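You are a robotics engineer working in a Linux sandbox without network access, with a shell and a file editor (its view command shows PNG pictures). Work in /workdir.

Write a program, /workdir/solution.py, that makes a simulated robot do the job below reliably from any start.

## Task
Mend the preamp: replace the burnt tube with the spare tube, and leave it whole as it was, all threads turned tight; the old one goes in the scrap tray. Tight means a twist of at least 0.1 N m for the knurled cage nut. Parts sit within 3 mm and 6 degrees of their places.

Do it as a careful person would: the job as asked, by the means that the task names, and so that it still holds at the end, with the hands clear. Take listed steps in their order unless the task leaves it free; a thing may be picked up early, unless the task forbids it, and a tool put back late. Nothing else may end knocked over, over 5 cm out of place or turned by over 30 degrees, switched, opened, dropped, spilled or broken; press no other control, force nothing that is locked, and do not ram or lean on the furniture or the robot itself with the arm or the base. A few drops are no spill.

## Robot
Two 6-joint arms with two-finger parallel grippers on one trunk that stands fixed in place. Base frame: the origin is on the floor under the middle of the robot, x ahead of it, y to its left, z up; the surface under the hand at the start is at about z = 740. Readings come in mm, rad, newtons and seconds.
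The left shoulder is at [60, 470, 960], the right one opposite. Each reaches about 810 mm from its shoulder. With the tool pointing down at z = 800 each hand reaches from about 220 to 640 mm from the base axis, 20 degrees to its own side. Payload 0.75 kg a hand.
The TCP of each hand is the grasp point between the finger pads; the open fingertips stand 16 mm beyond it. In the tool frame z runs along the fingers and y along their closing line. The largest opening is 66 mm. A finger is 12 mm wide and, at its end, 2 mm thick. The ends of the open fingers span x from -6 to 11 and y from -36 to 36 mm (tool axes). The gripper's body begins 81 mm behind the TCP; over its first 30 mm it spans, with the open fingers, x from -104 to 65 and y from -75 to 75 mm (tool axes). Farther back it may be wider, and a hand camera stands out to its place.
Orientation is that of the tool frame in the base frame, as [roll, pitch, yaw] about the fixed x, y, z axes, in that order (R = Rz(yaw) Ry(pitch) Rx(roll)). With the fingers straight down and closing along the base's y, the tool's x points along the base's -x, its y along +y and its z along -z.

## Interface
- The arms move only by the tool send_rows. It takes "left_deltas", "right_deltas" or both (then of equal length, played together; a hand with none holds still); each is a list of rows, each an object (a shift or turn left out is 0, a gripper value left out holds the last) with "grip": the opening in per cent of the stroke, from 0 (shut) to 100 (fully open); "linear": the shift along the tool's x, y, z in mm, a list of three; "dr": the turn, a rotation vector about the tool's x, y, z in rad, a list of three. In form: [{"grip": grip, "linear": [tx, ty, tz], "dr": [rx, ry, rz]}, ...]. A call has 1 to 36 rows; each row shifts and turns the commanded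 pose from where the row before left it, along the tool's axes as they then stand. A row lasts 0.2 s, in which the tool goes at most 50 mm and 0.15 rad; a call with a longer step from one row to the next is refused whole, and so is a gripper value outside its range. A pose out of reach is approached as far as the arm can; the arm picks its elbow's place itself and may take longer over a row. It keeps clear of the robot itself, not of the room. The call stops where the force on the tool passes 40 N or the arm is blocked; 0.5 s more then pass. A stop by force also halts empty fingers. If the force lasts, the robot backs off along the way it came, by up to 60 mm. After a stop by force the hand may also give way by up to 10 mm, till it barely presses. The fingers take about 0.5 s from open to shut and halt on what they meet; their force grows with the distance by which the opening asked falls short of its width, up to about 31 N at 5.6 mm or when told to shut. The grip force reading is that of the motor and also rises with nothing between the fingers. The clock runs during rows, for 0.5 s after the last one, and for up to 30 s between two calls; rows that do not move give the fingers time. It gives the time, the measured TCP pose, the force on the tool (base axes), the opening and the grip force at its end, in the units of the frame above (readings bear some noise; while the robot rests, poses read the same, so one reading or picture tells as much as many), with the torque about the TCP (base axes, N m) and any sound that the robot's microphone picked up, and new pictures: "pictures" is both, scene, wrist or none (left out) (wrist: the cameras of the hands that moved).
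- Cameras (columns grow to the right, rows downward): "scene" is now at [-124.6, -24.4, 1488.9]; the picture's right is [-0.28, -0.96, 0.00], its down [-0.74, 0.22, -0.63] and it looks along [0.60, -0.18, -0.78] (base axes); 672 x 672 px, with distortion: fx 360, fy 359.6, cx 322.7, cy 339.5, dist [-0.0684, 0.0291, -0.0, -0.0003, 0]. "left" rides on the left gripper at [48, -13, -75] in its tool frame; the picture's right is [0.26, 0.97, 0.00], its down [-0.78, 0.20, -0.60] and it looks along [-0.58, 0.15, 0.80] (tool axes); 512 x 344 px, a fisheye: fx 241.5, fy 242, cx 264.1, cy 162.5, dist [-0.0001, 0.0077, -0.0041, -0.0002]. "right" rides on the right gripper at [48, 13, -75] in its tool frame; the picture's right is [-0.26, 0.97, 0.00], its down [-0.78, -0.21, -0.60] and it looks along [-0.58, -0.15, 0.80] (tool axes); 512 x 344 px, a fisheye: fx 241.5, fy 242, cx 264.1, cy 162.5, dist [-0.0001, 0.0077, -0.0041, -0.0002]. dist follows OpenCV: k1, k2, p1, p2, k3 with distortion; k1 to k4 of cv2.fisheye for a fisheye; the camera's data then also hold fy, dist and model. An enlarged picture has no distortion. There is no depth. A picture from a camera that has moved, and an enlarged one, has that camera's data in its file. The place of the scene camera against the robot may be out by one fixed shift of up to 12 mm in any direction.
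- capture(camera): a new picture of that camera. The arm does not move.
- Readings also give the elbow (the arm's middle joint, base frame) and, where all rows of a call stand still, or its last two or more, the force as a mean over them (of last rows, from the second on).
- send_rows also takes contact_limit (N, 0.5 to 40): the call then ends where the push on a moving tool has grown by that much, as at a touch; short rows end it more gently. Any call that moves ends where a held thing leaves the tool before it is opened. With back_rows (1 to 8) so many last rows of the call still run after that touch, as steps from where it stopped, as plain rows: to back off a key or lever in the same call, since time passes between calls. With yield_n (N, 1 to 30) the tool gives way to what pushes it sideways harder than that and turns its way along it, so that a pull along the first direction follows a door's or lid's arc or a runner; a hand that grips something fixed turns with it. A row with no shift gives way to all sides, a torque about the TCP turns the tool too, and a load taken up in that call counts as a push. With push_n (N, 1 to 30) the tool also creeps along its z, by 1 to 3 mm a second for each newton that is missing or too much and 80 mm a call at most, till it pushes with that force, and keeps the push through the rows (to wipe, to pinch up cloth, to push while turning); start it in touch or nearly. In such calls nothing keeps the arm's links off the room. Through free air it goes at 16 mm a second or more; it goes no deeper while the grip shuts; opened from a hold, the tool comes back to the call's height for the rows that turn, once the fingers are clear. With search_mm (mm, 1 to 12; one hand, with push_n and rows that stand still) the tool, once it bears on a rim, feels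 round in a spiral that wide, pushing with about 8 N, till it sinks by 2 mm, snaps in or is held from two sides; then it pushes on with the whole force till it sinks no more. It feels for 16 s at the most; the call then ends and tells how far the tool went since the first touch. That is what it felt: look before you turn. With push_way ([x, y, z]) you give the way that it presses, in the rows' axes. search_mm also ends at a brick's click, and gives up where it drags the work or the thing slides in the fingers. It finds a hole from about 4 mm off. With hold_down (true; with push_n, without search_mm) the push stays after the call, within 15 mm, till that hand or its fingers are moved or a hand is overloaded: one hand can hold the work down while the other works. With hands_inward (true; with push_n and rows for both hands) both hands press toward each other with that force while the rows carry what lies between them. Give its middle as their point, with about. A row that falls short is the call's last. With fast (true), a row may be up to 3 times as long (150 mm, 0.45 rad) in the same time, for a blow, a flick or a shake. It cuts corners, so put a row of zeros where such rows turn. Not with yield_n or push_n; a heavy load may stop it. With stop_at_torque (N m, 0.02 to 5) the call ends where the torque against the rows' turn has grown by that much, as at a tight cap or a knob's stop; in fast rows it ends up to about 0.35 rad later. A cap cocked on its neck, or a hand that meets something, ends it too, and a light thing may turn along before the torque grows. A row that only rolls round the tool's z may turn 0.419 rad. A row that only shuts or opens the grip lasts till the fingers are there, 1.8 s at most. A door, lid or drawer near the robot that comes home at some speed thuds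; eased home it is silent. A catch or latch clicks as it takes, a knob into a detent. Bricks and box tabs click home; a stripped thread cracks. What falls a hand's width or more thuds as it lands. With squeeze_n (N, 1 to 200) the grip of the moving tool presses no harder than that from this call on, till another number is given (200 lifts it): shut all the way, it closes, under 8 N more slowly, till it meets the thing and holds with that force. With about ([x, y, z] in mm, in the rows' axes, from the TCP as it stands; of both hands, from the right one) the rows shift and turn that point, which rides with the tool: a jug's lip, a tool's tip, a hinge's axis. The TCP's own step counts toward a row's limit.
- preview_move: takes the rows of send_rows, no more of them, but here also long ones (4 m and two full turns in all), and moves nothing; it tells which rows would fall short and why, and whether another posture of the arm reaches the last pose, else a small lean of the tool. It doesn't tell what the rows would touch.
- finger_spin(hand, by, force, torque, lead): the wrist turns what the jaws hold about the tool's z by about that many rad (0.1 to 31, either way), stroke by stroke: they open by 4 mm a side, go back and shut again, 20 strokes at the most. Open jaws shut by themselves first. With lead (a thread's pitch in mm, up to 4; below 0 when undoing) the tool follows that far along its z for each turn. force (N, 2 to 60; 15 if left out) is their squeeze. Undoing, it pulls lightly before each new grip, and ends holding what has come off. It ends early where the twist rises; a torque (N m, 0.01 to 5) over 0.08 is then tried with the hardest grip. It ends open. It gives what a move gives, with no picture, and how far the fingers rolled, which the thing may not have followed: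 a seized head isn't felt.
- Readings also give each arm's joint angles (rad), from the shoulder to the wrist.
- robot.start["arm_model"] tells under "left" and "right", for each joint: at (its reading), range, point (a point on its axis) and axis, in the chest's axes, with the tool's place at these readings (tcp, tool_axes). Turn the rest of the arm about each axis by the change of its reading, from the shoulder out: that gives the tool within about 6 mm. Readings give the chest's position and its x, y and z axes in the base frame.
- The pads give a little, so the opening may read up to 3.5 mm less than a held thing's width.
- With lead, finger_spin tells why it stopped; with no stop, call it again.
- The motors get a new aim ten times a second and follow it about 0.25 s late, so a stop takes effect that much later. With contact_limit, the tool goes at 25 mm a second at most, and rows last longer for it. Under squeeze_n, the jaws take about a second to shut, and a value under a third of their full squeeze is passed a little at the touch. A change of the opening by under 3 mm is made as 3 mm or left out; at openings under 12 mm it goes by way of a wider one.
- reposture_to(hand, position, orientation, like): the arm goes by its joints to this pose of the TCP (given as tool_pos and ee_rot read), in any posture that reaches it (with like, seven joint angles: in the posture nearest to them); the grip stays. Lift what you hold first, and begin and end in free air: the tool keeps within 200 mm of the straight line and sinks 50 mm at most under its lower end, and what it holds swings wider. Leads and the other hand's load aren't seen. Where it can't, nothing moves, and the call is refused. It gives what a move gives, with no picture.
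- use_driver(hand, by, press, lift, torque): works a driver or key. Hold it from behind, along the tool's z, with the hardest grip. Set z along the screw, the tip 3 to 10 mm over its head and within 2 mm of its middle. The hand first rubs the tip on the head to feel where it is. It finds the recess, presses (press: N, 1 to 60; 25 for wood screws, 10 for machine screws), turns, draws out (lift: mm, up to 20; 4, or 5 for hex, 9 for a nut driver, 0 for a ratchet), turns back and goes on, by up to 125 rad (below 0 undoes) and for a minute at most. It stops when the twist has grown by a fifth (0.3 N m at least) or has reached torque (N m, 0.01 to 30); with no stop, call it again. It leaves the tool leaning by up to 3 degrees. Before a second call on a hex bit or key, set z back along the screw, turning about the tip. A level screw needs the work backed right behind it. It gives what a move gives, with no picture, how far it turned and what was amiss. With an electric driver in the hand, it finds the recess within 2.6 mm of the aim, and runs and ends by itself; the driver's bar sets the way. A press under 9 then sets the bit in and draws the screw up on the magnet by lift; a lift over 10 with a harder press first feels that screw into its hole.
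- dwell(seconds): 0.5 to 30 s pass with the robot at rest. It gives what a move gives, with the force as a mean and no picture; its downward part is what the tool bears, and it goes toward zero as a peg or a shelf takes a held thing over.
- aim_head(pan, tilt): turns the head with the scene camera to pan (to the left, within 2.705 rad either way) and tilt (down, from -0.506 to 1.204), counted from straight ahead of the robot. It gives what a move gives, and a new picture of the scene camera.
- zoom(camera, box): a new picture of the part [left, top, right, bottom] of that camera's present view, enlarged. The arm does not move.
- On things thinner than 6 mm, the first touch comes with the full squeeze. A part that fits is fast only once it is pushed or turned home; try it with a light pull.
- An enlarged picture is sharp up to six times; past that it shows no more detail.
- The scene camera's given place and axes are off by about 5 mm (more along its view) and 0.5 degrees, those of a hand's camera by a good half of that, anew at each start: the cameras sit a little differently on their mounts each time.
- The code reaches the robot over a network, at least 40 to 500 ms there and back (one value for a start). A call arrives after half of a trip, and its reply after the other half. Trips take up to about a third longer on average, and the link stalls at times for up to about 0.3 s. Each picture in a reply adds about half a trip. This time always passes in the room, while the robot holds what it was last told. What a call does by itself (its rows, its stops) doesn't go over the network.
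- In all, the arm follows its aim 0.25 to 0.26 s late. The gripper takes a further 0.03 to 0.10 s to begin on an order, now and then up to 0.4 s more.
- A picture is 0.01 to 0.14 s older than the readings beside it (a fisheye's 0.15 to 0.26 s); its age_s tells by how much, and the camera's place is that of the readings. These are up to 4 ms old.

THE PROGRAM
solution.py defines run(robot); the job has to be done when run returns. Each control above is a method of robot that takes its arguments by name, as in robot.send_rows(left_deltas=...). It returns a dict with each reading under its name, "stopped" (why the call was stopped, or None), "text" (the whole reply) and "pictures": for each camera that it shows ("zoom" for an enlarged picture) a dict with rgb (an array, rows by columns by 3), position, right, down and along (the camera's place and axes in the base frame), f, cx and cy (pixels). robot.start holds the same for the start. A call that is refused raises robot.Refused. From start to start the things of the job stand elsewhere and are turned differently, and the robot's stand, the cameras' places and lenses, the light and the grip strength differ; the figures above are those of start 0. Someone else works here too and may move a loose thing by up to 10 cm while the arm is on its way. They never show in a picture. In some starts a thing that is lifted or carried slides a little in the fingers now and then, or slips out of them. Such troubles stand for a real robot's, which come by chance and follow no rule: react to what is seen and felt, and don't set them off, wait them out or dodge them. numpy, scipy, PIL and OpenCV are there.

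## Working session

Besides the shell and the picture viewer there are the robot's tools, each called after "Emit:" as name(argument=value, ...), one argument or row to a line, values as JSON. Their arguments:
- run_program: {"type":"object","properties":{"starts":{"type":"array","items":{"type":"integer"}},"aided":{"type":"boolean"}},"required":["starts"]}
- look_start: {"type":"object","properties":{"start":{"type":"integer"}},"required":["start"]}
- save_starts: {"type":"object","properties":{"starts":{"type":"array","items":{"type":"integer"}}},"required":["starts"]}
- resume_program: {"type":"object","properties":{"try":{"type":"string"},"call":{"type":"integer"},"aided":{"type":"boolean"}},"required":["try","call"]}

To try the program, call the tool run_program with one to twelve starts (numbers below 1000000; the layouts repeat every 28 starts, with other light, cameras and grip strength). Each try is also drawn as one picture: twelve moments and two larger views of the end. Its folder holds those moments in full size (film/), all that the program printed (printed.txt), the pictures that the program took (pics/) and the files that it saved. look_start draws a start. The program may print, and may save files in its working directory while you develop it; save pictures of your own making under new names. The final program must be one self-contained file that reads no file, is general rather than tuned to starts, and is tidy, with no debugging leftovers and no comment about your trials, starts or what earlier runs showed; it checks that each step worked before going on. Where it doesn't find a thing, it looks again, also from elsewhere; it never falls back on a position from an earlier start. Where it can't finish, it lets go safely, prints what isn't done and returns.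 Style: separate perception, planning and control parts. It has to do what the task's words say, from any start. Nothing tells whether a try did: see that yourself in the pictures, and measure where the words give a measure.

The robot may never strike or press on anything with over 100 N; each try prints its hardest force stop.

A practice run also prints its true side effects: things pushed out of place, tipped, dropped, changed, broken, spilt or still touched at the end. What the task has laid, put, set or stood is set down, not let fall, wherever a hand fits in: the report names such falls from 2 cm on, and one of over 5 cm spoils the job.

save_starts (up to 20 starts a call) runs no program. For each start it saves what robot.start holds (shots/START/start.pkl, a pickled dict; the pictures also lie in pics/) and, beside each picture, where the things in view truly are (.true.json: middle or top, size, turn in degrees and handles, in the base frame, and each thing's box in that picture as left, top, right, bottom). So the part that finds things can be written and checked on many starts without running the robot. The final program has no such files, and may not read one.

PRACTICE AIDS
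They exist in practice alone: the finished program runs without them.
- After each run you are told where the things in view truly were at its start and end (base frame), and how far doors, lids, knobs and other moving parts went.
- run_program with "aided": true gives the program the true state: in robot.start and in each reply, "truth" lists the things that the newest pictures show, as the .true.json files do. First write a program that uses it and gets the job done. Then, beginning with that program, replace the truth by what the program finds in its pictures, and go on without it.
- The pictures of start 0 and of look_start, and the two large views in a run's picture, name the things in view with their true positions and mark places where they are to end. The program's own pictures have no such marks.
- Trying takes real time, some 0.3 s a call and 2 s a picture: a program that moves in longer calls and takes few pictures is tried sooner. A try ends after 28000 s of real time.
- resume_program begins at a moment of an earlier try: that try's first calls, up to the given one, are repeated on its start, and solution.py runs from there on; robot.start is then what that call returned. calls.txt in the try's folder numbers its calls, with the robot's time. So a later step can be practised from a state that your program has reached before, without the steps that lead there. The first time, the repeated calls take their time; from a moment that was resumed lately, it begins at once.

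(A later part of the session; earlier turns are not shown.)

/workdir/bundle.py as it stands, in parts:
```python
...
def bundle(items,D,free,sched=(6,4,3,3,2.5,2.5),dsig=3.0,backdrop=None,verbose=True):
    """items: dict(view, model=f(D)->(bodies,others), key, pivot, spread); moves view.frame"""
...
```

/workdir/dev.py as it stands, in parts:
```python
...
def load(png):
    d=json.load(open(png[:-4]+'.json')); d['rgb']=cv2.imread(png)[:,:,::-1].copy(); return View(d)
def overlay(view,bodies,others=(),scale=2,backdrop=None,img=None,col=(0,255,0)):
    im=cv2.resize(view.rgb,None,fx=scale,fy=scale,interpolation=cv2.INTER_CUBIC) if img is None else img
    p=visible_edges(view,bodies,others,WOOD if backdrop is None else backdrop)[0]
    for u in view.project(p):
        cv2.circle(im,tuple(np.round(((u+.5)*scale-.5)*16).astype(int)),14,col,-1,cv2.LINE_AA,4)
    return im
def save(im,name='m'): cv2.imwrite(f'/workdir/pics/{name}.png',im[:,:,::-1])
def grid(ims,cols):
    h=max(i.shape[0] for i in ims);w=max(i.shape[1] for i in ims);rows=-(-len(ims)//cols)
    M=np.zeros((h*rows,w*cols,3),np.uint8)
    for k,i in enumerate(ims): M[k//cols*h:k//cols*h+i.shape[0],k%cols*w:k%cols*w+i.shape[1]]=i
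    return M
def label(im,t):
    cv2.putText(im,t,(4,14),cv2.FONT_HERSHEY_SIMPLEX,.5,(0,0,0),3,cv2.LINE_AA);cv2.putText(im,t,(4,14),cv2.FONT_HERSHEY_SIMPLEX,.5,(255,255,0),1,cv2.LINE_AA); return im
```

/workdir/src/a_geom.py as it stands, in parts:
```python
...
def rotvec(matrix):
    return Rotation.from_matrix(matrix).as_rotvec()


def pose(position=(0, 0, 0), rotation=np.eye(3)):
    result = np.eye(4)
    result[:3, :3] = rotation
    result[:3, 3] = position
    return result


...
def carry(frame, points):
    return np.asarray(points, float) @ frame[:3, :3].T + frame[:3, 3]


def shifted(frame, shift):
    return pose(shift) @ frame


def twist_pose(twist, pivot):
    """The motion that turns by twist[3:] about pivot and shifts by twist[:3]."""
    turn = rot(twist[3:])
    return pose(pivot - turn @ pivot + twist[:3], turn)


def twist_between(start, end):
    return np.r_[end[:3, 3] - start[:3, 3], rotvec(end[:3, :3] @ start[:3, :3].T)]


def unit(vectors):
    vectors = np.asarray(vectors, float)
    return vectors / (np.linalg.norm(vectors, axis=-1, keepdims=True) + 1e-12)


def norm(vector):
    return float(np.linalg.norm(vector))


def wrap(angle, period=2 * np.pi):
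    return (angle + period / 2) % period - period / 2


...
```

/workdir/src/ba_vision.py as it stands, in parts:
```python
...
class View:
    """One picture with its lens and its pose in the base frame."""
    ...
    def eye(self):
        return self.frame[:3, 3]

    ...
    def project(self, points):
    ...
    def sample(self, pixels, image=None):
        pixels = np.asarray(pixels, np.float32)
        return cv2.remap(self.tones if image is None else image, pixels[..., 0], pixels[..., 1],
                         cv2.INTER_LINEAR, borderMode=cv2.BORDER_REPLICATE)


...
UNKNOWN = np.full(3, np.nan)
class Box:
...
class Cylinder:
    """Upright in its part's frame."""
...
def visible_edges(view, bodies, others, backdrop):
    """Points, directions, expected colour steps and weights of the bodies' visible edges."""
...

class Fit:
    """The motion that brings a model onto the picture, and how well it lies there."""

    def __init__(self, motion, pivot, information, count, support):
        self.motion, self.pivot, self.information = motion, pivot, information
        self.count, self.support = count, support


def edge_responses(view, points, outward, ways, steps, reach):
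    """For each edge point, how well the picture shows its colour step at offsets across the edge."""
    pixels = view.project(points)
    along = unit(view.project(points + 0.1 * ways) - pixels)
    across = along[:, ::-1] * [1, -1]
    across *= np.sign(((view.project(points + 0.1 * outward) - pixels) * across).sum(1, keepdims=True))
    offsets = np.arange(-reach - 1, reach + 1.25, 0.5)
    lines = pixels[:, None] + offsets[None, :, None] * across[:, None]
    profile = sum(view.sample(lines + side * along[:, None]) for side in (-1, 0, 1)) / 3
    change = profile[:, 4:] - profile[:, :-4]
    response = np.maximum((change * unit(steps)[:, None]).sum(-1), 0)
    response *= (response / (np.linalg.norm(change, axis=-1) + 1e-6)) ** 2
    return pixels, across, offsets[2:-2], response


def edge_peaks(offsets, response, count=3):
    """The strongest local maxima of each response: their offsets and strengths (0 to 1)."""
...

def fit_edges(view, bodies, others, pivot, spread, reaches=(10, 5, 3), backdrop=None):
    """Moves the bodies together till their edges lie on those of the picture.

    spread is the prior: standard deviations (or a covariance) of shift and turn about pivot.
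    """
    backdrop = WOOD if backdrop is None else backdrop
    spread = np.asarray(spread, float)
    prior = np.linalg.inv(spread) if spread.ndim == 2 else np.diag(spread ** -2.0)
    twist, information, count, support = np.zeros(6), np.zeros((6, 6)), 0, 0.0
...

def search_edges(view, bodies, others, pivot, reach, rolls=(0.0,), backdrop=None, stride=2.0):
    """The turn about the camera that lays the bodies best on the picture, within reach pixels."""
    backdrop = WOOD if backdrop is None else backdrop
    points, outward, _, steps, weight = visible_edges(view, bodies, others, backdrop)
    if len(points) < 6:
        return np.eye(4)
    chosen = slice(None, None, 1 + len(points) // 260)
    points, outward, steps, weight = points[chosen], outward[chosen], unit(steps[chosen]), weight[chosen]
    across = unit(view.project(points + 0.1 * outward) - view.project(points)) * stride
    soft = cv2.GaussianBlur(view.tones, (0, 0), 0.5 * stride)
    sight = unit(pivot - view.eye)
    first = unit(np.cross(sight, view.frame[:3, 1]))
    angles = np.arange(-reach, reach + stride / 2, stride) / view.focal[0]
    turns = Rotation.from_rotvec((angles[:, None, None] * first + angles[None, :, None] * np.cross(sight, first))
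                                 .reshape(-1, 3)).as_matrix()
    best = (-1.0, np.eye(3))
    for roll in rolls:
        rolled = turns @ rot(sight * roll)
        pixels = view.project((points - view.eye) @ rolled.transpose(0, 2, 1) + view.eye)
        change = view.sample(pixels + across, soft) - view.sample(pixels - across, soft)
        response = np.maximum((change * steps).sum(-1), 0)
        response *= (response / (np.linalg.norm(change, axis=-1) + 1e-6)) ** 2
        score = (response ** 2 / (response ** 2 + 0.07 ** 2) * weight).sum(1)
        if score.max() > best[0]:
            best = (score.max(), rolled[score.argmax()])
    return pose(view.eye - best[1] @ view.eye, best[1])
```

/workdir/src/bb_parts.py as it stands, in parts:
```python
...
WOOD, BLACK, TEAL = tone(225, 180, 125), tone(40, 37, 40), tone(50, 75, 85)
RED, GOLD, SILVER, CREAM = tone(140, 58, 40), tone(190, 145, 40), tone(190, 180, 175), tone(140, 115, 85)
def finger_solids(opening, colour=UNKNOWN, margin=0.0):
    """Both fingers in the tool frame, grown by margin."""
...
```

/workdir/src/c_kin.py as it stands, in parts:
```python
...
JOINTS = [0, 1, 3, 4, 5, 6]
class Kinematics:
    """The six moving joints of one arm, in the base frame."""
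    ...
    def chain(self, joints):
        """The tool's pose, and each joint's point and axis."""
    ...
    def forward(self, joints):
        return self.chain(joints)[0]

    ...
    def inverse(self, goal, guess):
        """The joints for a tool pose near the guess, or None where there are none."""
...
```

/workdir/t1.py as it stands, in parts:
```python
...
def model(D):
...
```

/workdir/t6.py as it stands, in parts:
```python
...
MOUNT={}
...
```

View /workdir/pics/m.png

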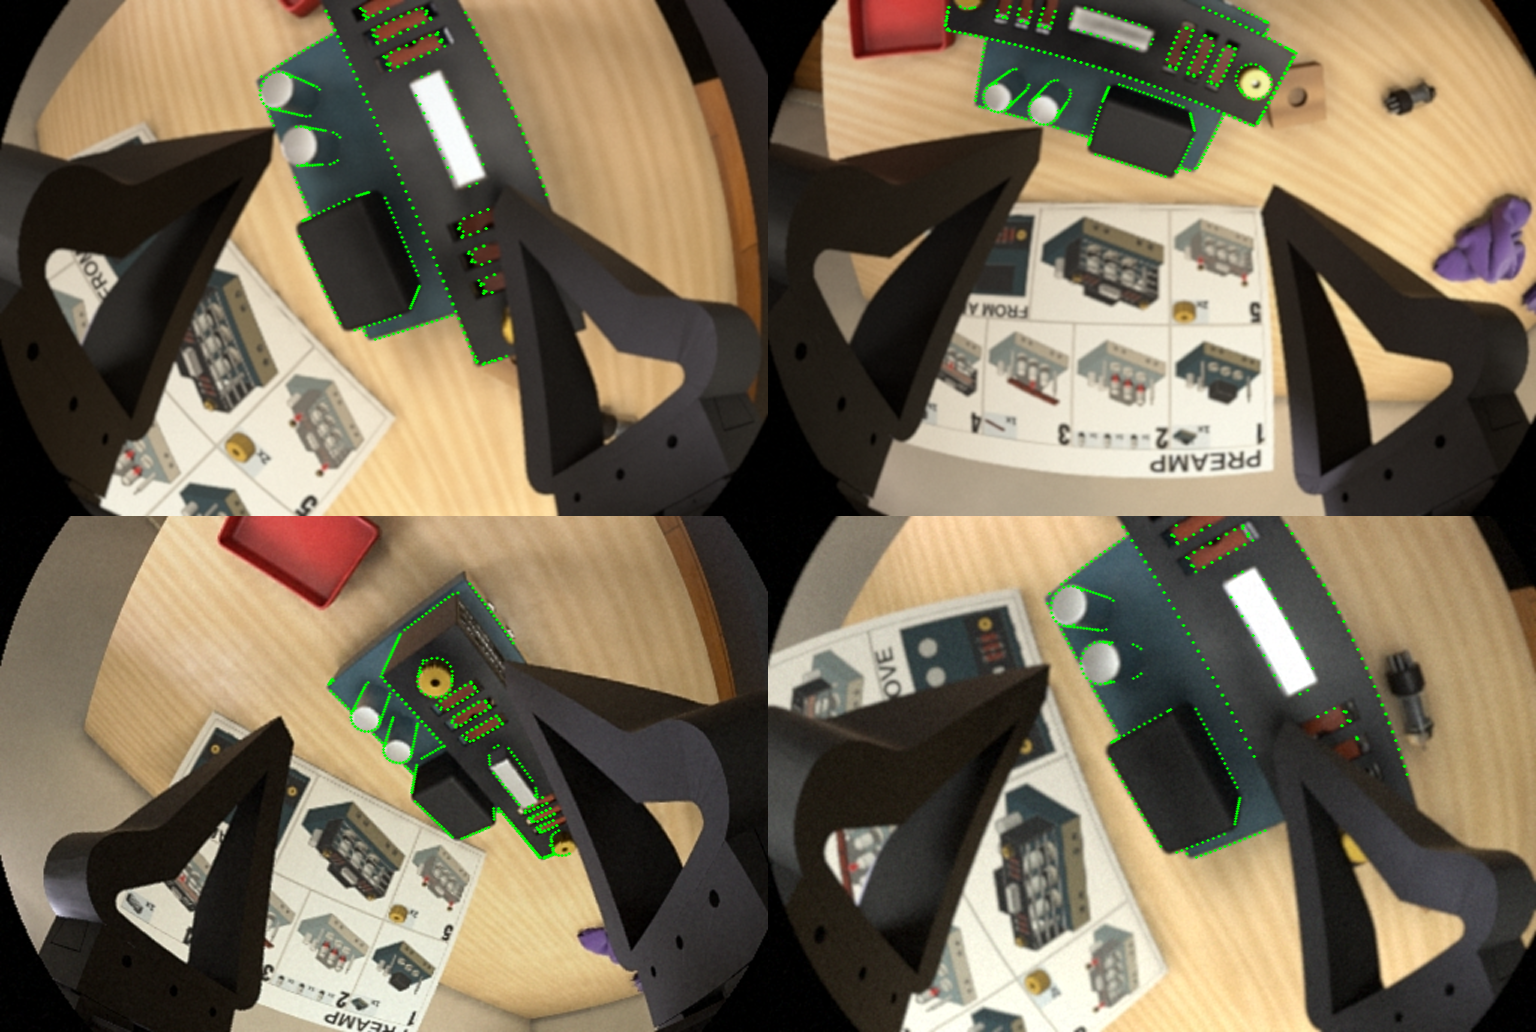

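```bash
cd /workdir; cat > t7.py <<'E'
from dev import *
import t6
D,cams=pickle.load(open('cams2.pkl','rb'))
def grav(K,q):
    tool,pts,ax=K.chain(q)
    masses=[(1,(pts[1]+pts[2])/2,.8),(2,(pts[2]+pts[4])/2,.8),(5,carry(tool,[0,0,-120]),.9)]
    t=np.zeros(6)
    for last,p,m in masses:
        for j in range(last+1): t[j]+=ax[j]@np.cross(p-pts[j],[0,0,-9.81*m])/1000
    return t
for run,s in (('007_start1',1),('005_start1',1),('007_start7',7),('007_start0',0)):
  st=pickle.load(open(f'shots/{s}/start.pkl','rb'))
  for side in ('left','right'):
    K=Kinematics(st['arm_model'][side],pose((0,0,960))); Mt=t6.MOUNT[side]
    obs=[];q=K.zero.copy()
    for f,true,read,sup in cams:
        if run in f and side in f:
            q=K.inverse(read@inv(Mt),K.zero)
            if q is not None: obs.append((q,true,read,f))
    if len(obs)<5: continue
    G=[grav(K,o[0]) for o in obs]
    def res(x,mode,raw=False):
        r=[]
        for (q,true,read,f),g in zip(obs,G):
            T=K.forward(q+x[:6]+(x[12:18]*g if mode else 0))@Mt@pose(x[6:9],rot(x[9:12]))
            piv=pose((0,-50,140))
            r.append(twist_between(T@piv,true@piv)*[1,1,1,200,200,200])
        if raw: return np.array(r)
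        return np.r_[np.ravel(r)/.6,x[:6]/.04,x[6:9]/2,x[9:12]/.005,x[12:18]/[1e-6,.01,.01,.02,.03,1e-6]]
    for mode in (0,1):
        x=least_squares(res,np.zeros(18),args=(mode,),loss='soft_l1',x_scale=np.r_[[.01]*6,[1]*3,[.01]*9]).x; r=res(x,mode,True)
        print(run,side,len(obs),mode,'off',np.degrees(x[:6]),'cam',x[6:9],np.degrees(x[9:12]),'c',x[13:17]*1000,'rms',r.std(0))
    if run=='007_start1':
        for o,e in zip(obs,r): print('   ',o[3][-13:],o[0],e)
E
python3 t7.py
```

```text
[[  0.26  -0.78  -0.58  47.9 ]
 [  0.97   0.21   0.15 -12.48]
 [  0.    -0.6    0.8  -75.36]
 [  0.     0.     0.     1.  ]]
[[ -0.26  -0.78  -0.58  48.41]
 [  0.97  -0.21  -0.15  12.93]
 [  0.    -0.6    0.8  -74.63]
 [  0.     0.     0.     1.  ]]
007_start1 left 22 0 off [-0.09 -0.94  1.14  1.36 -1.77  3.22] cam [2.36 1.76 3.7 ] [-0.37  0.17  0.04] c [0. 0. 0. 0.] rms [0.75 0.71 1.22 0.55 0.69 0.35]
007_start1 left 22 1 off [-0.05 -2.02  0.51  1.36 -1.51  3.33] cam [2.6  1.05 5.02] [-0.39  0.13  0.02] c [ 2.11  2.6  19.49 -9.8 ] rms [0.53 0.58 0.65 0.79 0.77 0.35]
    /002_left.png [0.69 0.48 1.34 0.38 1.08 1.34] [ 0.53  0.41 -0.13 -1.45 -0.32 -0.02]
    /011_left.png [0.7  0.48 1.36 0.39 1.08 1.36] [ 0.68  0.07  0.31 -1.71 -0.24  0.08]
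    /022_left.png [0.68 0.52 1.3  0.36 1.06 1.33] [ 0.21  0.65 -0.33 -0.97 -0.96 -0.08]
    /024_left.png [ 0.74  0.52  1.1  -0.03  1.57 -1.  ] [-0.06 -0.62 -0.45 -0.16 -0.66 -0.08]
    /026_left.png [0.74 0.68 0.78 0.27 1.47 0.49] [-0.5   1.35  0.08 -1.33 -1.03 -0.32]
    /028_left.png [0.74 0.37 1.55 0.28 0.96 0.68] [ 0.17 -0.47 -0.28  0.72 -0.45  0.45]
    /029_left.png [ 0.83  0.69  0.66 -0.09  1.82  0.88] [-0.54  0.46 -0.62 -0.59 -0.09 -0.4 ]
    /038_left.png [ 0.84  0.68  0.67 -0.08  1.84  0.88] [-0.61 -0.17  0.12 -0.64 -0.08 -0.3 ]
    /049_left.png [ 0.82  0.74  0.59 -0.11  1.82  0.86] [-1.19  1.23 -0.65 -1.03  0.14 -0.02]
    /051_left.png [ 0.81  0.59  1.14 -0.05  1.32 -0.06] [-0.06  0.24  0.28  0.25 -0.35  0.05]
    /052_left.png [ 0.66  0.25  1.44  0.14  1.25 -0.21] [-0.51  0.39  1.88  1.25  0.03  0.47]
    /054_left.png [ 0.88  0.51  1.15 -0.21  1.35  0.9 ] [-0.38  0.1   0.07  0.59 -1.06 -0.14]
    /055_left.png [ 0.67  0.2   1.56  0.27  1.24 -0.99] [ 0.44 -0.57  0.92  0.31  0.15  0.04]
    /064_left.png [ 0.67  0.18  1.58  0.29  1.25 -0.98] [-0.18 -0.78  1.2   0.35  0.3   0.24]
    /075_left.png [ 0.65  0.2   1.54  0.26  1.23 -1.01] [-0.16 -0.02  0.72  0.41 -0.04  0.05]
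    /077_left.png [ 0.95  0.51  1.14 -0.2   1.33 -0.62] [-0.72 -0.05  0.02  0.89 -1.15  0.48]
    /078_left.png [ 0.9   0.51  1.29 -0.1   1.14  1.07] [-0.58  0.01 -0.28  0.19 -0.82 -0.16]
    /080_left.png [0.63 0.16 1.75 0.32 0.99 1.33] [-0.18 -0.17  0.24  0.45 -0.21  0.3 ]
    /081_left.png [0.65 0.22 1.57 0.13 1.16 1.64] [ 0.46 -0.34 -0.7   0.34  1.05  0.33]
    /089_left.png [0.66 0.22 1.58 0.15 1.18 1.66] [ 0.85 -0.56 -0.42 -0.25  1.57  0.99]
    /101_left.png [0.64 0.26 1.53 0.12 1.15 1.63] [ 0.39  0.27 -0.88  0.1   1.15  0.27]
    /102_left.png [0.72 0.52 1.03 0.06 1.39 1.17] [-0.78  1.08 -0.21  0.28 -1.67 -0.63]
007_start1 right 16 0 off [ 0.32  1.44 -1.63 -2.52  2.37 -0.96] cam [ 2.16  3.56 -3.53] [ 0.01 -0.28 -0.28] c [0. 0. 0. 0.] rms [0.64 1.26 0.69 0.44 0.78 0.47]
007_start1 right 16 1 off [ 0.3   2.63 -2.04 -2.54  2.32 -0.97] cam [ 1.86  4.23 -4.92] [ 0.15 -0.27 -0.26] c [ -2.01   1.54 -24.16  -6.66] rms [0.5  1.05 0.33 0.68 0.65 0.47]
    105_right.png [ 1.    0.72  0.71 -0.27  1.59  1.26] [ 0.44  0.3  -0.1   0.05  0.28  0.78]
    113_right.png [ 1.02  0.72  0.73 -0.26  1.6   1.28] [ 0.28 -0.15  0.14 -0.18  0.41  0.37]
    125_right.png [ 0.99  0.77  0.64 -0.29  1.59  1.25] [ 0.61  0.74 -0.33  0.09  0.48  0.47]
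    126_right.png [ 0.95  0.59  0.92 -0.11  1.57 -0.15] [-0.04 -2.06  0.49  1.    0.04  0.01]
    127_right.png [ 0.83  0.64  0.95 -0.01  1.33  1.69] [ 0.15  1.78  0.52 -0.81  0.04 -0.08]
    129_right.png [ 0.88  0.46  1.26  0.26  1.11 -0.89] [ 0.02 -2.02  0.02 -0.47  0.48  0.01]
    130_right.png [ 0.92  0.64  1.03 -0.12  1.37  1.51] [-0.05  0.01  0.38 -0.23 -0.12  0.08]
    138_right.png [ 0.94  0.64  1.06 -0.12  1.38  1.53] [-0.35 -0.26  0.51 -0.83 -0.16 -0.13]
    149_right.png [ 0.92  0.67  0.99 -0.14  1.36  1.51] [ 0.17  0.17 -0.33 -0.43 -0.08  0.19]
    150_right.png [ 1.07  0.74  0.84 -0.16  1.37  1.32] [ 0.71 -0.15  0.1  -0.69  1.12 -0.2 ]
    151_right.png [ 0.86  0.45  1.22 -0.    1.14  1.55] [-0.85  0.72 -0.16 -0.07 -0.24 -0.13]
    153_right.png [ 0.93  0.49  1.15 -0.13  1.24  0.71] [-0.23 -0.66 -0.18  0.98 -0.57  0.12]
    154_right.png [ 0.8   0.87  0.56  0.2   1.44 -0.39] [ 0.68  0.99  0.67 -0.27  0.53 -0.89]
    162_right.png [ 0.8   0.87  0.6   0.21  1.45 -0.38] [ 0.62  0.59  0.15 -0.22  0.42 -1.05]
    173_right.png [ 0.78  0.9   0.54  0.18  1.41 -0.41] [ 1.12  0.82  0.01 -0.36  2.35 -0.4 ]
    174_right.png [0.85 0.63 0.88 0.16 1.27 1.19] [-0.56  1.63 -0.44 -2.03  0.07  0.65]
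005_start1 left 17 0 off [ 0.03 -0.82  1.28  1.26 -2.02  3.34] cam [2.92 2.59 2.52] [-0.43  0.04 -0.04] c [0. 0. 0. 0.] rms [0.9  0.87 1.18 1.   0.91 0.56]
005_start1 left 17 1 off [ 0.06 -1.77  0.17  1.21 -1.73  3.37] cam [2.84 1.36 4.08] [-0.44  0.02 -0.06] c [  1.76   4.57  21.94 -29.87] rms [0.73 0.91 0.8  1.13 0.71 0.45]
005_start1 right 8 0 off [ 0.21  1.9  -3.34 -2.62  3.82 -1.18] cam [ 1.42  0.23 -1.95] [ 0.02 -0.25 -0.24] c [0. 0. 0. 0.] rms [2.15 1.91 2.97 2.11 5.19 0.86]
005_start1 right 8 1 off [ 0.21  0.56 -0.59 -2.59  4.07 -1.19] cam [ 1.49 -0.1  -1.25] [ 0.04 -0.27 -0.26] c [  2.66 -13.38 -11.05  41.37] rms [1.86 1.74 2.63 1.85 5.21 0.89]
007_start7 left 21 0 off [ 0.13 -0.51  1.06  0.3  -1.63 -3.23] cam [-0.52 -3.52  2.66] [-0.61  0.06  0.1 ] c [0. 0. 0. 0.] rms [0.69 0.6  1.24 0.67 0.48 0.42]
007_start7 left 21 1 off [ 0.16 -1.65  0.71  0.3  -1.45 -3.19] cam [-0.43 -3.72  3.23] [-0.61  0.1   0.12] c [  2.18   1.95   7.17 -28.61] rms [0.53 0.58 0.7  0.78 0.55 0.41]
007_start0 left 21 0 off [ 1.94  0.52 -0.17 -4.1  -1.3   0.17] cam [-5.23  1.86  1.05] [-0.46  0.11  0.13] c [0. 0. 0. 0.] rms [0.98 0.56 0.93 0.88 0.82 0.55]
007_start0 left 21 1 off [ 1.98  0.08  0.77 -4.15 -1.23  0.23] cam [-4.91  2.61  0.32] [-0.46  0.13  0.14] c [  1.    -3.67   2.62 -37.52] rms [1.   0.55 0.61 0.94 0.67 0.5 ]
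```

```bash
cd /workdir
python3 - <<'E'
from dev import *
ims=[]
for s in range(14):
    v=load(f'shots/{s}/pics/000_scene.png')
    xs,ys=np.meshgrid(np.arange(950,0,-2.5),np.arange(750,-500,-2.5),indexing='ij')
    px=v.project(np.stack([xs,ys,0*xs+740],-1))
    im=v.sample(px,v.rgb)
    for x in range(0,950,100): cv2.line(im,(0,int((950-x)/2.5)),(8,int((950-x)/2.5)),(0,255,0))
    for y in range(-400,750,100): cv2.line(im,(int((750-y)/2.5),379),(int((750-y)/2.5),370 if y else 355),(0,255,0))
    ims.append(label(im,str(s)))
save(grid(ims[:12],4))
E
```

```text
(no output)
```

View /workdir/pics/m.png

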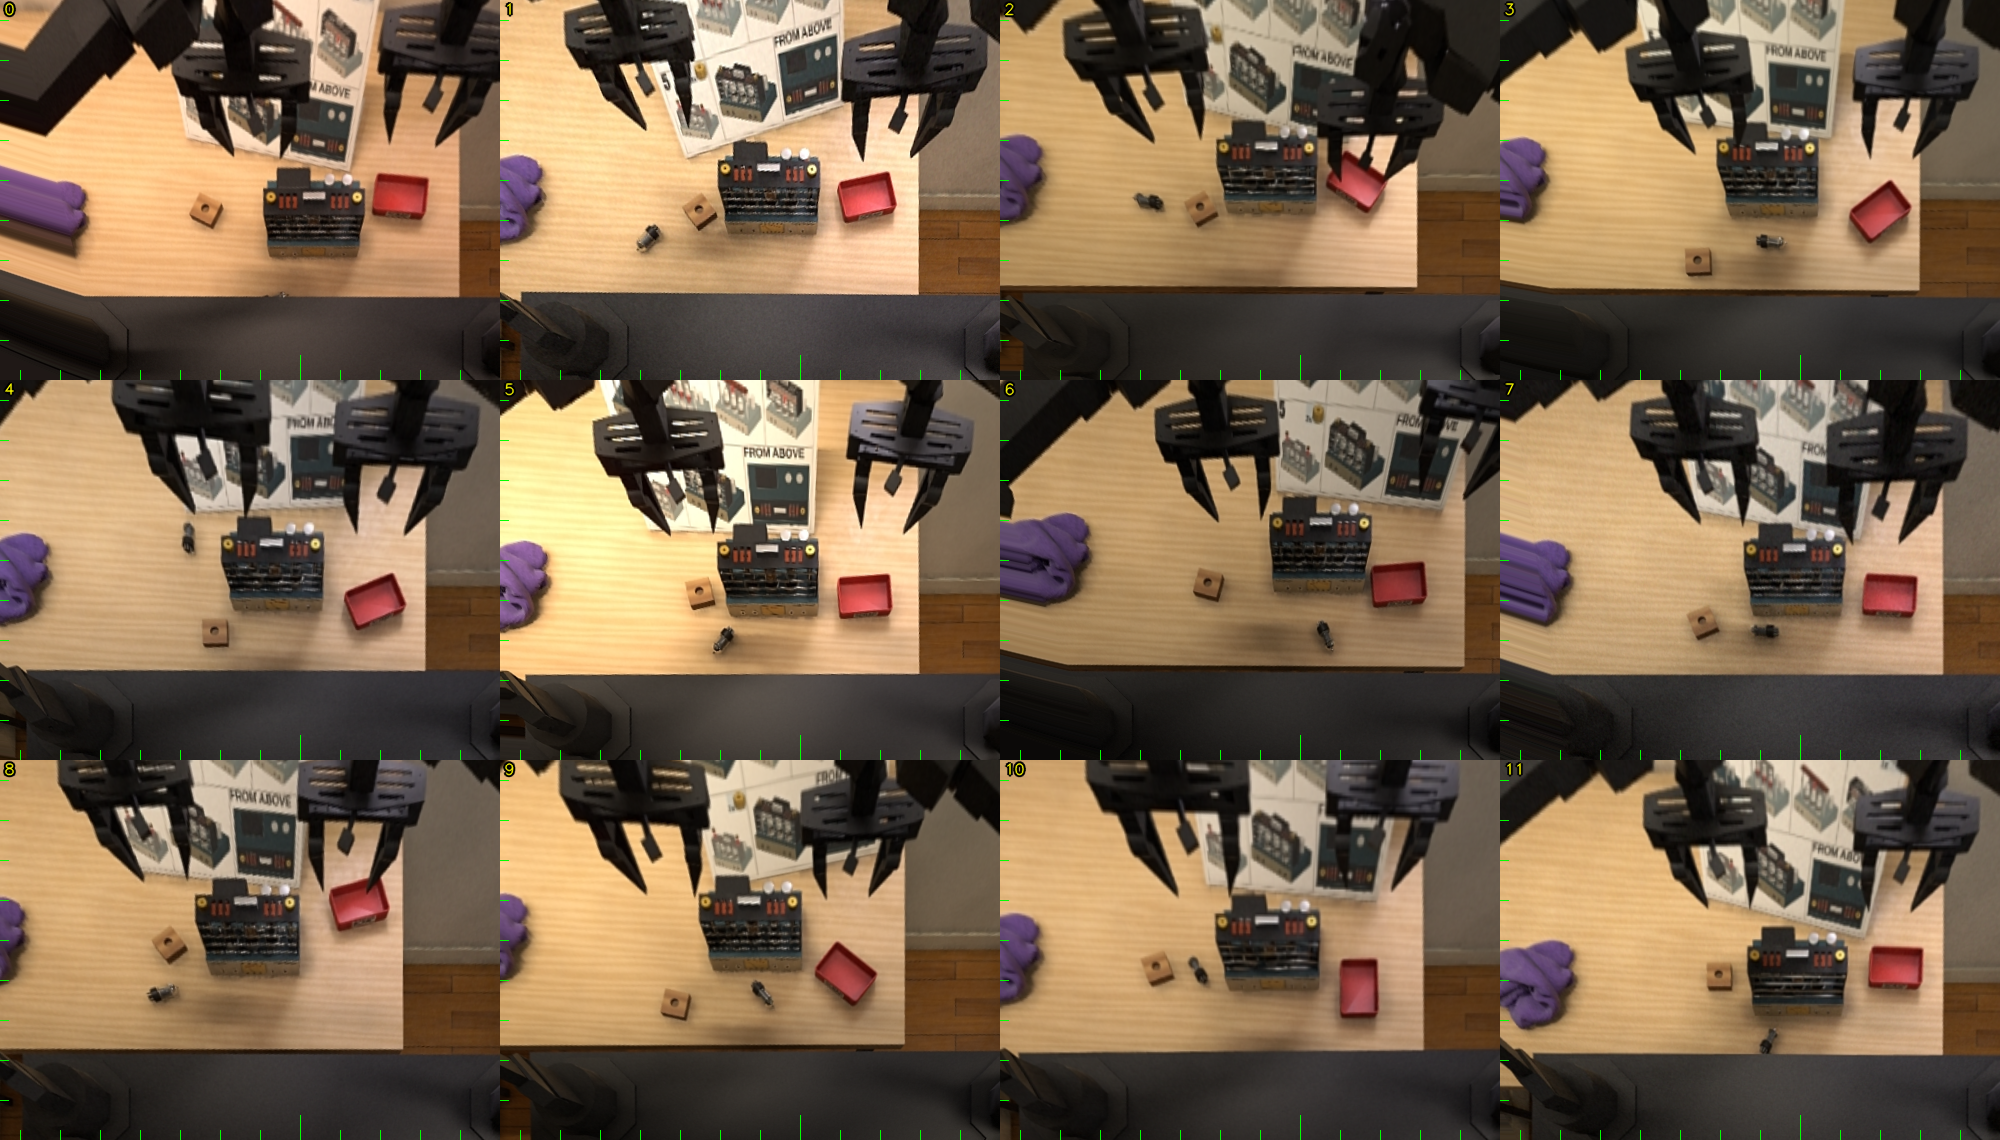

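```bash
cd /workdir; df -h . | tail -1; python3 - <<'E'
s=open('src/ba_vision.py').read()
a=s.index('class Fit:'); b=s.index('def edge_responses')
s=s[:a]+'''class Fit:
    """The motion about a pivot that brings a model onto the picture, and how well it lies there."""

    def __init__(self, twist, pivot, covariance, count, support):
        self.twist, self.motion, self.covariance = twist, twist_pose(twist, pivot), covariance
        self.count, self.support = count, support

    def holds(self, support=0.5, count=12):
        return self.support >= support and self.count >= count


'''+s[b:]
a=s.index('def fit_edges'); b=s.index('def search_edges')
s=s[:a]+'''def fit_edges(view, bodies, others, pivot, spread, reaches=(8, 5, 3), backdrop=None, start=None):
    """Moves the bodies together till their edges lie on those of the picture.

    spread is the prior: standard deviations (or a covariance) of shift and turn about pivot.
    """
    backdrop = WOOD if backdrop is None else backdrop
    spread = np.asarray(spread, float)
    covariance = spread if spread.ndim == 2 else np.diag(spread ** 2)
    prior = np.linalg.inv(covariance)
    twist = np.zeros(6) if start is None else np.r_[carry(start, pivot) - pivot, rotvec(start[:3, :3])]
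    for reach in reaches:
        moved = [(solids, twist_pose(twist, pivot) @ frame) for solids, frame in bodies]
        points, outward, ways, steps, weight = visible_edges(view, moved, others, backdrop)
        if len(points) < 6:
            return Fit(np.zeros(6), pivot, covariance, len(points), 0.0)
        pixels, across, offsets, response = edge_responses(view, points, outward, ways, steps, reach)
        place, strength = edge_peaks(offsets, response)
        slope = np.stack([((view.project(points + 0.01 * axis) - pixels) * across).sum(1) * 100
                          for axis in np.eye(3)], 1)
        jacobian = np.c_[slope, np.cross(points - pivot - twist[:3], slope)]
        worth = 0.5 / (1 + len(points) / 120)
        step = np.zeros(6)
        for width in np.geomspace(0.6 * reach, max(0.7, 0.2 * reach), 8):
            miss = place - (jacobian @ step)[:, None]
            belief = strength * np.exp(-0.5 * (miss / width) ** 2)
            belief /= belief.sum(1, keepdims=True) + 0.15
            share = belief.sum(1)
            goal = (belief * place).sum(1) / (share + 1e-9)
            trust = worth * share * weight
            information = jacobian.T @ (jacobian * trust[:, None]) + prior
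            step = np.linalg.solve(information, jacobian.T @ (trust * goal) - prior @ twist)
        twist = twist + step
    support = float(np.average((strength * (np.abs(miss) < 1.3)).max(1), weights=weight))
    return Fit(twist, pivot, np.linalg.inv(information), len(points), support)


'''+s[b:]
open('src/ba_vision.py','w').write(s)
E
cat >> src/bb_parts.py <<'E'

TABLE = 740.0
POST_Y, TUBE_Y = 88.0, 47.0
DECK, POST_TOP, TUBE_FOOT, BAR_FOOT, CAGE_FOOT, NUT_FOOT = 50.3, 143.0, 52.0, 123.0, 51.0, 135.0
NUT_HEIGHT, BAR_HEIGHT, CAGE_TOP, HANDLE_TOP = 12.0, 9.0, 84.0, 100.5


def chassis_solids():
    """The preamp without its loose parts; its origin lies on the table under the middle socket."""
    solids = [Box((-39, 116), (-110, 110), (1, DECK), TEAL, 1.5),
              Box((-39.4, -39), (-109, 109), (2, DECK - 1), CREAM, weight=0),
              Box((60.9, 107.7), (7.2, 82.7), (40, 95.8), BLACK, 4)]
    solids += [Cylinder(86, y, 12, (40, 90.3), SILVER, 2) for y in (-35.3, -75.2)]
    return solids


def cage_solids():
    top = (CAGE_TOP - 1.5, CAGE_TOP)
    slots = [side * middle + edge for side in (-1, 1) for middle in (40, 54, 68) for edge in (-3.7, 3.7)]
    ends = sorted(slots + [-106, 106])
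    solids = [Box((-17, 17), ends[i:i + 2], top, BLACK) for i in range(0, len(ends), 2)]
    for side in (-1, 1):
        solids += [Box((side * 17, side * 28), (-106, 106), top, BLACK),
                   Box((-28, 28), (side * 103, side * 106), (0, top[0]), BLACK),
                   Box((side * 24, side * 27), (-103, 103), (2, top[0] - 1), UNKNOWN, weight=0)]
    return solids + [Box((-6.5, 6.5), (-23, 23), (CAGE_TOP - 2, HANDLE_TOP), SILVER, 2)]


def bar_solids():
    return [Box((-12.2, 12.2), (-98, 98), (0, BAR_HEIGHT), RED)]


def nut_solids():
    return [Cylinder(0, 0, 9.65, (0, NUT_HEIGHT), GOLD),
            Cylinder(0, 0, 2.5, (NUT_HEIGHT - 0.1, NUT_HEIGHT + 0.05), BLACK)]


class Thing:
    """A part with its model and its place: in the base frame, or in the frame of the hand that holds it."""

    def __init__(self, name, solids, frame=None):
        self.name, self.solids, self.place = name, solids, frame
        self.holder, self.seated = None, False

    @property
    def frame(self):
        return self.place if self.holder is None else self.holder.frame @ self.place

    @property
    def body(self):
        return self.solids, self.frame

    def put(self, frame):
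        self.place = frame if self.holder is None else inv(self.holder.frame) @ frame

    def hand_to(self, holder):
        frame = self.frame
        self.holder, self.seated = holder, False
        self.put(frame)

E
cat >> src/c_kin.py <<'E'

class ArmModel:
    """Where the tool truly is at given motor angles: a Kalman filter on the arm's errors.

    The state holds joint offsets, sag under gravity, a shift of the arm's foot, a misfit of
    the tool on the wrist, and a local rest that fades as the arm moves.
    """

    OFFSETS, SAG, FOOT, WRIST, LOCAL = slice(0, 6), slice(6, 9), slice(9, 12), slice(12, 18), slice(18, 24)
    LOCAL_SPREAD = np.array([0.8, 0.8, 0.9, 0.004, 0.004, 0.003])

    def __init__(self, kinematics):
        self.kinematics = kinematics
        self.state = np.zeros(24)
        self.state[self.SAG] = 0.002, 0.002, 0.01
        spread = np.r_[0.015, 0.015, 0.02, 0.04, 0.035, 0.04, 0.001, 0.002, 0.01, 6, 6, 2,
                       0.5, 0.5, 0.5, 0.005, 0.005, 0.005, self.LOCAL_SPREAD]
        self.covariance = np.diag(spread ** 2)

    def _bend(self, joints, state):
        tool, points, axes = self.kinematics.chain(joints)
        weights = ((points[1] + points[2]) / 2, 8.0), ((points[2] + points[4]) / 2, 8.0), (carry(tool, -120 * Z), 9.0)
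        bend = state[self.OFFSETS].copy()
        for link, joint in enumerate((1, 2, 4)):
            moment = sum((middle - points[joint]) * weight for middle, weight in weights[link:]) / 1000
            bend[joint] += state[self.SAG][link] * (axes[joint][1] * moment[0] - axes[joint][0] * moment[1])
        return bend

    def tool(self, joints, state=None):
        state = self.state if state is None else state
        frame = self.kinematics.forward(joints + self._bend(joints, state)) @ twist_pose(state[self.WRIST], 0 * Z)
        return shifted(twist_pose(state[self.LOCAL], frame[:3, 3]) @ frame, state[self.FOOT])

    def joints_for(self, goal, guess):
        frame = shifted(goal, -self.state[self.FOOT])
        frame = twist_pose(-self.state[self.LOCAL], frame[:3, 3]) @ frame @ twist_pose(-self.state[self.WRIST], 0 * Z)
        joints = self.kinematics.inverse(frame, guess + self.state[self.OFFSETS])
        return None if joints is None else joints - self._bend(joints - self.state[self.OFFSETS], self.state)

    def moved(self, distance):
        keep = np.exp(-distance / 120.0)
        self.state[self.LOCAL] *= keep
        self.covariance[self.LOCAL, :] *= keep
        self.covariance[:, self.LOCAL] *= keep
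        self.covariance[self.LOCAL, self.LOCAL] += np.diag(self.LOCAL_SPREAD ** 2) * (1 - keep ** 2)

    def doubt(self, joints, pivot):
        """How the state moves the hand about pivot, and the covariance of that motion."""
        back = inv(self.tool(joints))
        columns = []
        for nudge in np.eye(24) * 1e-5:
            motion = self.tool(joints, self.state + nudge) @ back
            columns.append(np.r_[carry(motion, pivot) - pivot, rotvec(motion[:3, :3])] / 1e-5)
        slope = np.array(columns).T
        return slope, slope @ self.covariance @ slope.T

    def learn(self, slope, doubt, twist, covariance):
        gain = self.covariance @ slope.T @ np.linalg.inv(doubt)
        self.state += gain @ twist
        self.covariance -= gain @ (doubt - covariance) @ gain.T

E
cat > src/d_hand.py <<'E'

# ======================================================================
# Control: one arm with its gripper and camera
# ======================================================================

STROKE = 66.0


class Setback(Exception):
    """A step did not work."""


class Link:
    """The line to the robot; it hands each reply's readings to both hands."""

    def __init__(self, robot):
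        self.robot, self.reply, self.hands = robot, robot.start, []

    def call(self, control, **arguments):
        try:
            reply = getattr(self.robot, control)(**arguments)
        except self.robot.Refused as refusal:
            raise Setback(f"the robot refused {control}: {refusal}") from refusal
        if "left_tool_pos" in reply:
            self.reply = reply
            for hand in self.hands:
                hand.read(reply)
        return reply


class Hand:
    def __init__(self, link, side):
        self.link, self.side, self.sign = link, side, 1 if side == "left" else -1
        start = link.reply
        chest = pose(start["chest position"], np.array(start["chest axes"], float).T)
        self.kinematics = Kinematics(link.robot.start["arm_model"][side], chest)
        self.model = ArmModel(self.kinematics)
        self.joints, self.load = None, None
        self.read(start)
        self.mount = inv(self.reading) @ View(link.call("capture", camera=side)["pictures"][side]).frame
        link.hands.append(self)

    def read(self, reply):
        turn = Rotation.from_euler("xyz", reply[self.side + "_ee_rot"]).as_matrix()
        told = pose(reply[self.side + "_tool_pos"], turn)
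        joints = np.array(reply[self.side + "_joint angles"], float)[JOINTS]
        scale = np.array([6, 6, 6, 900, 900, 900.0])
        slope = self.kinematics.jacobian(joints) * scale[:, None]
        miss = twist_between(self.kinematics.forward(joints), told) * scale
        joints += np.linalg.solve(slope.T @ slope + 1500.0 ** 2 * np.eye(6), slope.T @ miss)
        if self.joints is not None:
            self.model.moved(norm((joints - self.joints) * [500, 500, 330, 200, 200, 100]))
        self.joints, self.reading = joints, self.kinematics.forward(joints)
        self.opening = float(reply[self.side + "_grip_width"])
        self.squeeze = float(reply[self.side + "_grip_force"])

    @property
    def frame(self):
        return self.model.tool(self.joints)

    @property
    def position(self):
        return self.frame[:3, 3]

    def solve(self, goal, guess=None):
        """Motor angles that truly put the tool at goal, or None."""
        joints = self.model.joints_for(goal, self.joints if guess is None else guess)
        if joints is None:
            return None
        joints[5] = wrap(joints[5])
        limits = self.kinematics.limits
        return joints if ((joints > limits[:, 0] + 0.04) & (joints < limits[:, 1] - 0.04)).all() else None

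    def rows(self, postures):
        frames = [self.reading] + [self.kinematics.forward(joints) for joints in postures]
        steps = [inv(before) @ after for before, after in zip(frames, frames[1:])]
        return [{"linear": step[:3, 3].tolist(), "dr": rotvec(step[:3, :3]).tolist()} for step in steps]

    def send(self, rows, **options):
        for first in range(0, len(rows), 36):
            reply = self.link.call("send_rows", **{self.side + "_deltas": rows[first:first + 36]}, **options)
            if reply["stopped"] or "out of reach" in reply["text"]:
                break
        return reply

    def line(self, goals, pace):
        """Postures along straight lines through the goals, at most pace mm apart."""
        postures, frame = [self.joints], self.frame
        for goal in goals:
            twist = twist_between(frame, goal)
            count = int(max(norm(twist[:3]) / pace, norm(twist[3:]) / min(0.12, pace / 150))) + 1
            for part in (np.arange(count) + 1) / count:
                joints = self.solve(twist_pose(twist * part, frame[:3, 3]) @ frame, postures[-1])
                if joints is None or np.abs(joints - postures[-1]).max() > 1.0:
                    raise Setback(f"the {self.side} hand cannot reach {goal[:3, 3].round()}")
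                postures.append(joints)
            frame = goal
        return postures[1:]

    def glide(self, *goals, pace=20.0, rest=0, **options):
        return self.send(self.rows(self.line(goals, pace)) + [{}] * rest, **options)

    def swing(self, joints, pace=36.0, **options):
        """Goes to a posture along a straight line in joint space."""
        for _ in range(3):
            way = joints - self.joints
            frames = [self.kinematics.forward(self.joints + way * part) for part in np.linspace(0, 1, 13)]
            steps = np.array([twist_between(before, after) for before, after in zip(frames, frames[1:])])
            length = np.linalg.norm(steps[:, :3], axis=1).max() / pace
            turn = np.linalg.norm(steps[:, 3:], axis=1).max() / 0.135
            count = int(12 * max(length, turn)) + 1
            reply = self.send(self.rows([self.joints + way * (i + 1) / count for i in range(count)]), **options)
            if reply["stopped"]:
                raise Setback(f"the {self.side} arm was stopped on its way: {reply['stopped']}")
            if "out of reach" not in reply["text"]:
                break
        return reply

    def miss(self, goal):
        return twist_between(self.frame, goal)

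    def settle(self, goal, back=12 * Z, tolerance=0.6, tries=4):
        """Comes to goal again and again from the same side, so that the joints' friction repeats."""
        radial = unit((goal[:3, 3] - self.kinematics.points[0]) * [1, 1, 0])
        detour = back + 0.35 * norm(back) * (np.cross(Z, radial) - radial)
        for _ in range(tries):
            self.glide(shifted(goal, detour), goal, pace=8.0, rest=1)
            miss = self.miss(goal)
            if norm(miss[:3] * [1, 1, 0.4]) < tolerance and norm(miss[3:]) < 0.02:
                break
        return miss

    def grip(self, opening, rest=0, **options):
        return self.send([{"grip": float(np.clip(100 * opening / STROKE, 0, 100))}] + [{}] * rest, **options)

    def fingers(self, margin=1.5):
        return finger_solids(self.opening, margin=margin), self.frame

    def view(self, box=None):
        if box is None:
            view = View(self.link.call("capture", camera=self.side)["pictures"][self.side])
        else:
            view = View(self.link.call("zoom", camera=self.side, box=[int(edge) for edge in box])["pictures"]["zoom"])
        view.frame = self.frame @ self.mount
        return view

    def find_mount(self, openings=(66, 24)):
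        """Measures where the camera sits against the fingertips."""
        views = []
        for opening in openings:
            self.grip(opening, rest=1)
            views.append((self.view((150, 50, 380, 204)), self.opening))
        spread, supports = np.array([2.5, 2.5, 2.5, 0.005, 0.005, 0.005]), []
        doubt, pivot = np.diag(spread ** 2), self.mount[:3, 3].copy()
        for view, opening in views:
            view.frame = self.mount
            bodies = [(finger_solids(opening, BLACK), np.eye(4))]
            start = None if supports else search_edges(view, bodies, [], 12 * Z, 36)
            fit = fit_edges(view, bodies, [], pivot, doubt, (24, 14, 8, 5, 3), start=start)
            supports.append(fit.support)
            if fit.holds(0.6):
                self.mount, doubt = inv(fit.motion) @ self.mount, fit.covariance
        return min(supports) >= 0.6

    def register(self, view, landmarks, others):
        """Corrects the arm's model by where the landmarks show in its camera's view."""
        pivot = carry(view.frame, 170 * Z)
        slope, doubt = self.model.doubt(self.joints, pivot)
        others = list(others) + [self.fingers(2.5)]
        blur = view.focal[0] * np.sqrt(np.trace(doubt[:3, :3])) / 170
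        start, reaches = None, (8, 5, 3)
        if blur > 5:
            rolls = (-0.07, -0.035, 0, 0.035, 0.07) if doubt[5, 5] > 0.02 ** 2 else (0,)
            start = search_edges(view, landmarks, others, pivot, min(44, 3 * blur), rolls)
            reaches = (10, 8, 5, 3)
        fit = fit_edges(view, landmarks, others, pivot, doubt, reaches, start=start)
        if fit.holds(0.45, 40):
            self.model.learn(slope, doubt, -fit.twist, fit.covariance)
            view.frame = self.frame @ self.mount
        return fit

E
cat > devrun.py <<'E'
from dev import *
import time
class Logged:
    def __init__(s,r):
        s._r=r; s.start=r.start; s.Refused=r.Refused; s.n=0; s.truth=r.start.get('truth')
    def __getattr__(s,name):
        def f(**kw):
            r=getattr(s._r,name)(**kw); s.n+=1
            if 'truth' in r: s.truth=r['truth']
            if 'time' in r: s.t=r['time']
            extra=[l for l in r['text'].split('\n') if not l.startswith(('left_','right_','chest','head','time','left joints','right joints')) and 'times;' not in l]
            if extra or r['stopped']: print(f'   #{s.n} {name}:',r['stopped'],extra)
            return r
        return f
def truth(robot,name):
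    return [t for t in robot.truth if t['name']==name and 'centre' in t]
def tshow(robot,*names):
    for n in names:
        for t in truth(robot,n): print('   truth',n,t['centre'],t['yaw'],t['tilt'],t['foot_top_z'])
def fmt(tw): return f"{tw[:3]} {np.degrees(tw[3:])}"
E
cat > solution.py <<'E'
import sys; sys.path.insert(0,'/workdir')
from devrun import *
def run(robot):
    robot=Logged(robot); link=Link(robot)
    L,R=Hand(link,'left'),Hand(link,'right')
    c=truth(robot,'burnt tube')[0]['centre']; P=pose((c[0],c[1],740))
    ch=Thing('chassis',chassis_solids(),P); cage=Thing('cage',cage_solids(),shifted(P,Z*CAGE_FOOT)); bar=Thing('bar',bar_solids(),shifted(P,Z*BAR_FOOT))
    nuts=[Thing('nut',nut_solids(),shifted(P,[0,s*88,NUT_FOOT])) for s in (1,-1)]
    marks=[ch,cage,bar]+nuts
    def look(H):
        v=H.view(); b=H.frame; f=H.register(v,[m.body for m in marks],[]); print('look',robot.n,f.count,round(f.support,2),fmt(twist_between(b,H.frame)))
        cv2.imwrite(f'look{robot.n:03}.jpg',overlay(v,[m.body for m in marks],[H.fingers()])[:,:,::-1]); return v
    R.swing(R.solve(pose((280,-330,1050),DOWN)))
    L.swing(L.solve(pose((330,330,900),DOWN)))
    m0=L.mount.copy(); print(L.find_mount(),fmt(twist_between(m0,L.mount))); L.grip(40)
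    for p,yaw in (((c[0],c[1]+60,980),-45),((c[0],c[1]+88,950),60),((c[0],c[1]+88,940),-60)):
        L.swing(L.solve(pose(p,rot(Z*yaw*DEG)@DOWN))); L.send([{}]); look(L)
    G=pose(nuts[0].frame[:3,3]+Z*17,rot(Z*-60*DEG)@DOWN)
    for k in range(3):
        print('settle',fmt(L.settle(shifted(G,16*Z),tries=1)))
    look(L)
    for k in range(3):
        print('settle',fmt(L.settle(shifted(G,16*Z),tries=1)))
    look(L)
    L.glide(G,pace=4,rest=1); print('down',fmt(L.miss(G)))
    look(L); print('down',fmt(L.miss(G)))
    L.grip(0,squeeze_n=15,rest=1); print(L.opening,L.squeeze,fmt(L.miss(G)))
    L.view(); tshow(robot,'knurled cage nut')
    for k in range(3):
        r=link.call('finger_spin',hand='left',by=-12.5,force=25,lead=-1.0); print(r['time'],L.opening,fmt(L.miss(G)))
        L.view(); tshow(robot,'knurled cage nut')
        if L.opening<23: break
E
```

```text
/dev/vda        252G  1.6G   80G   2% /
```

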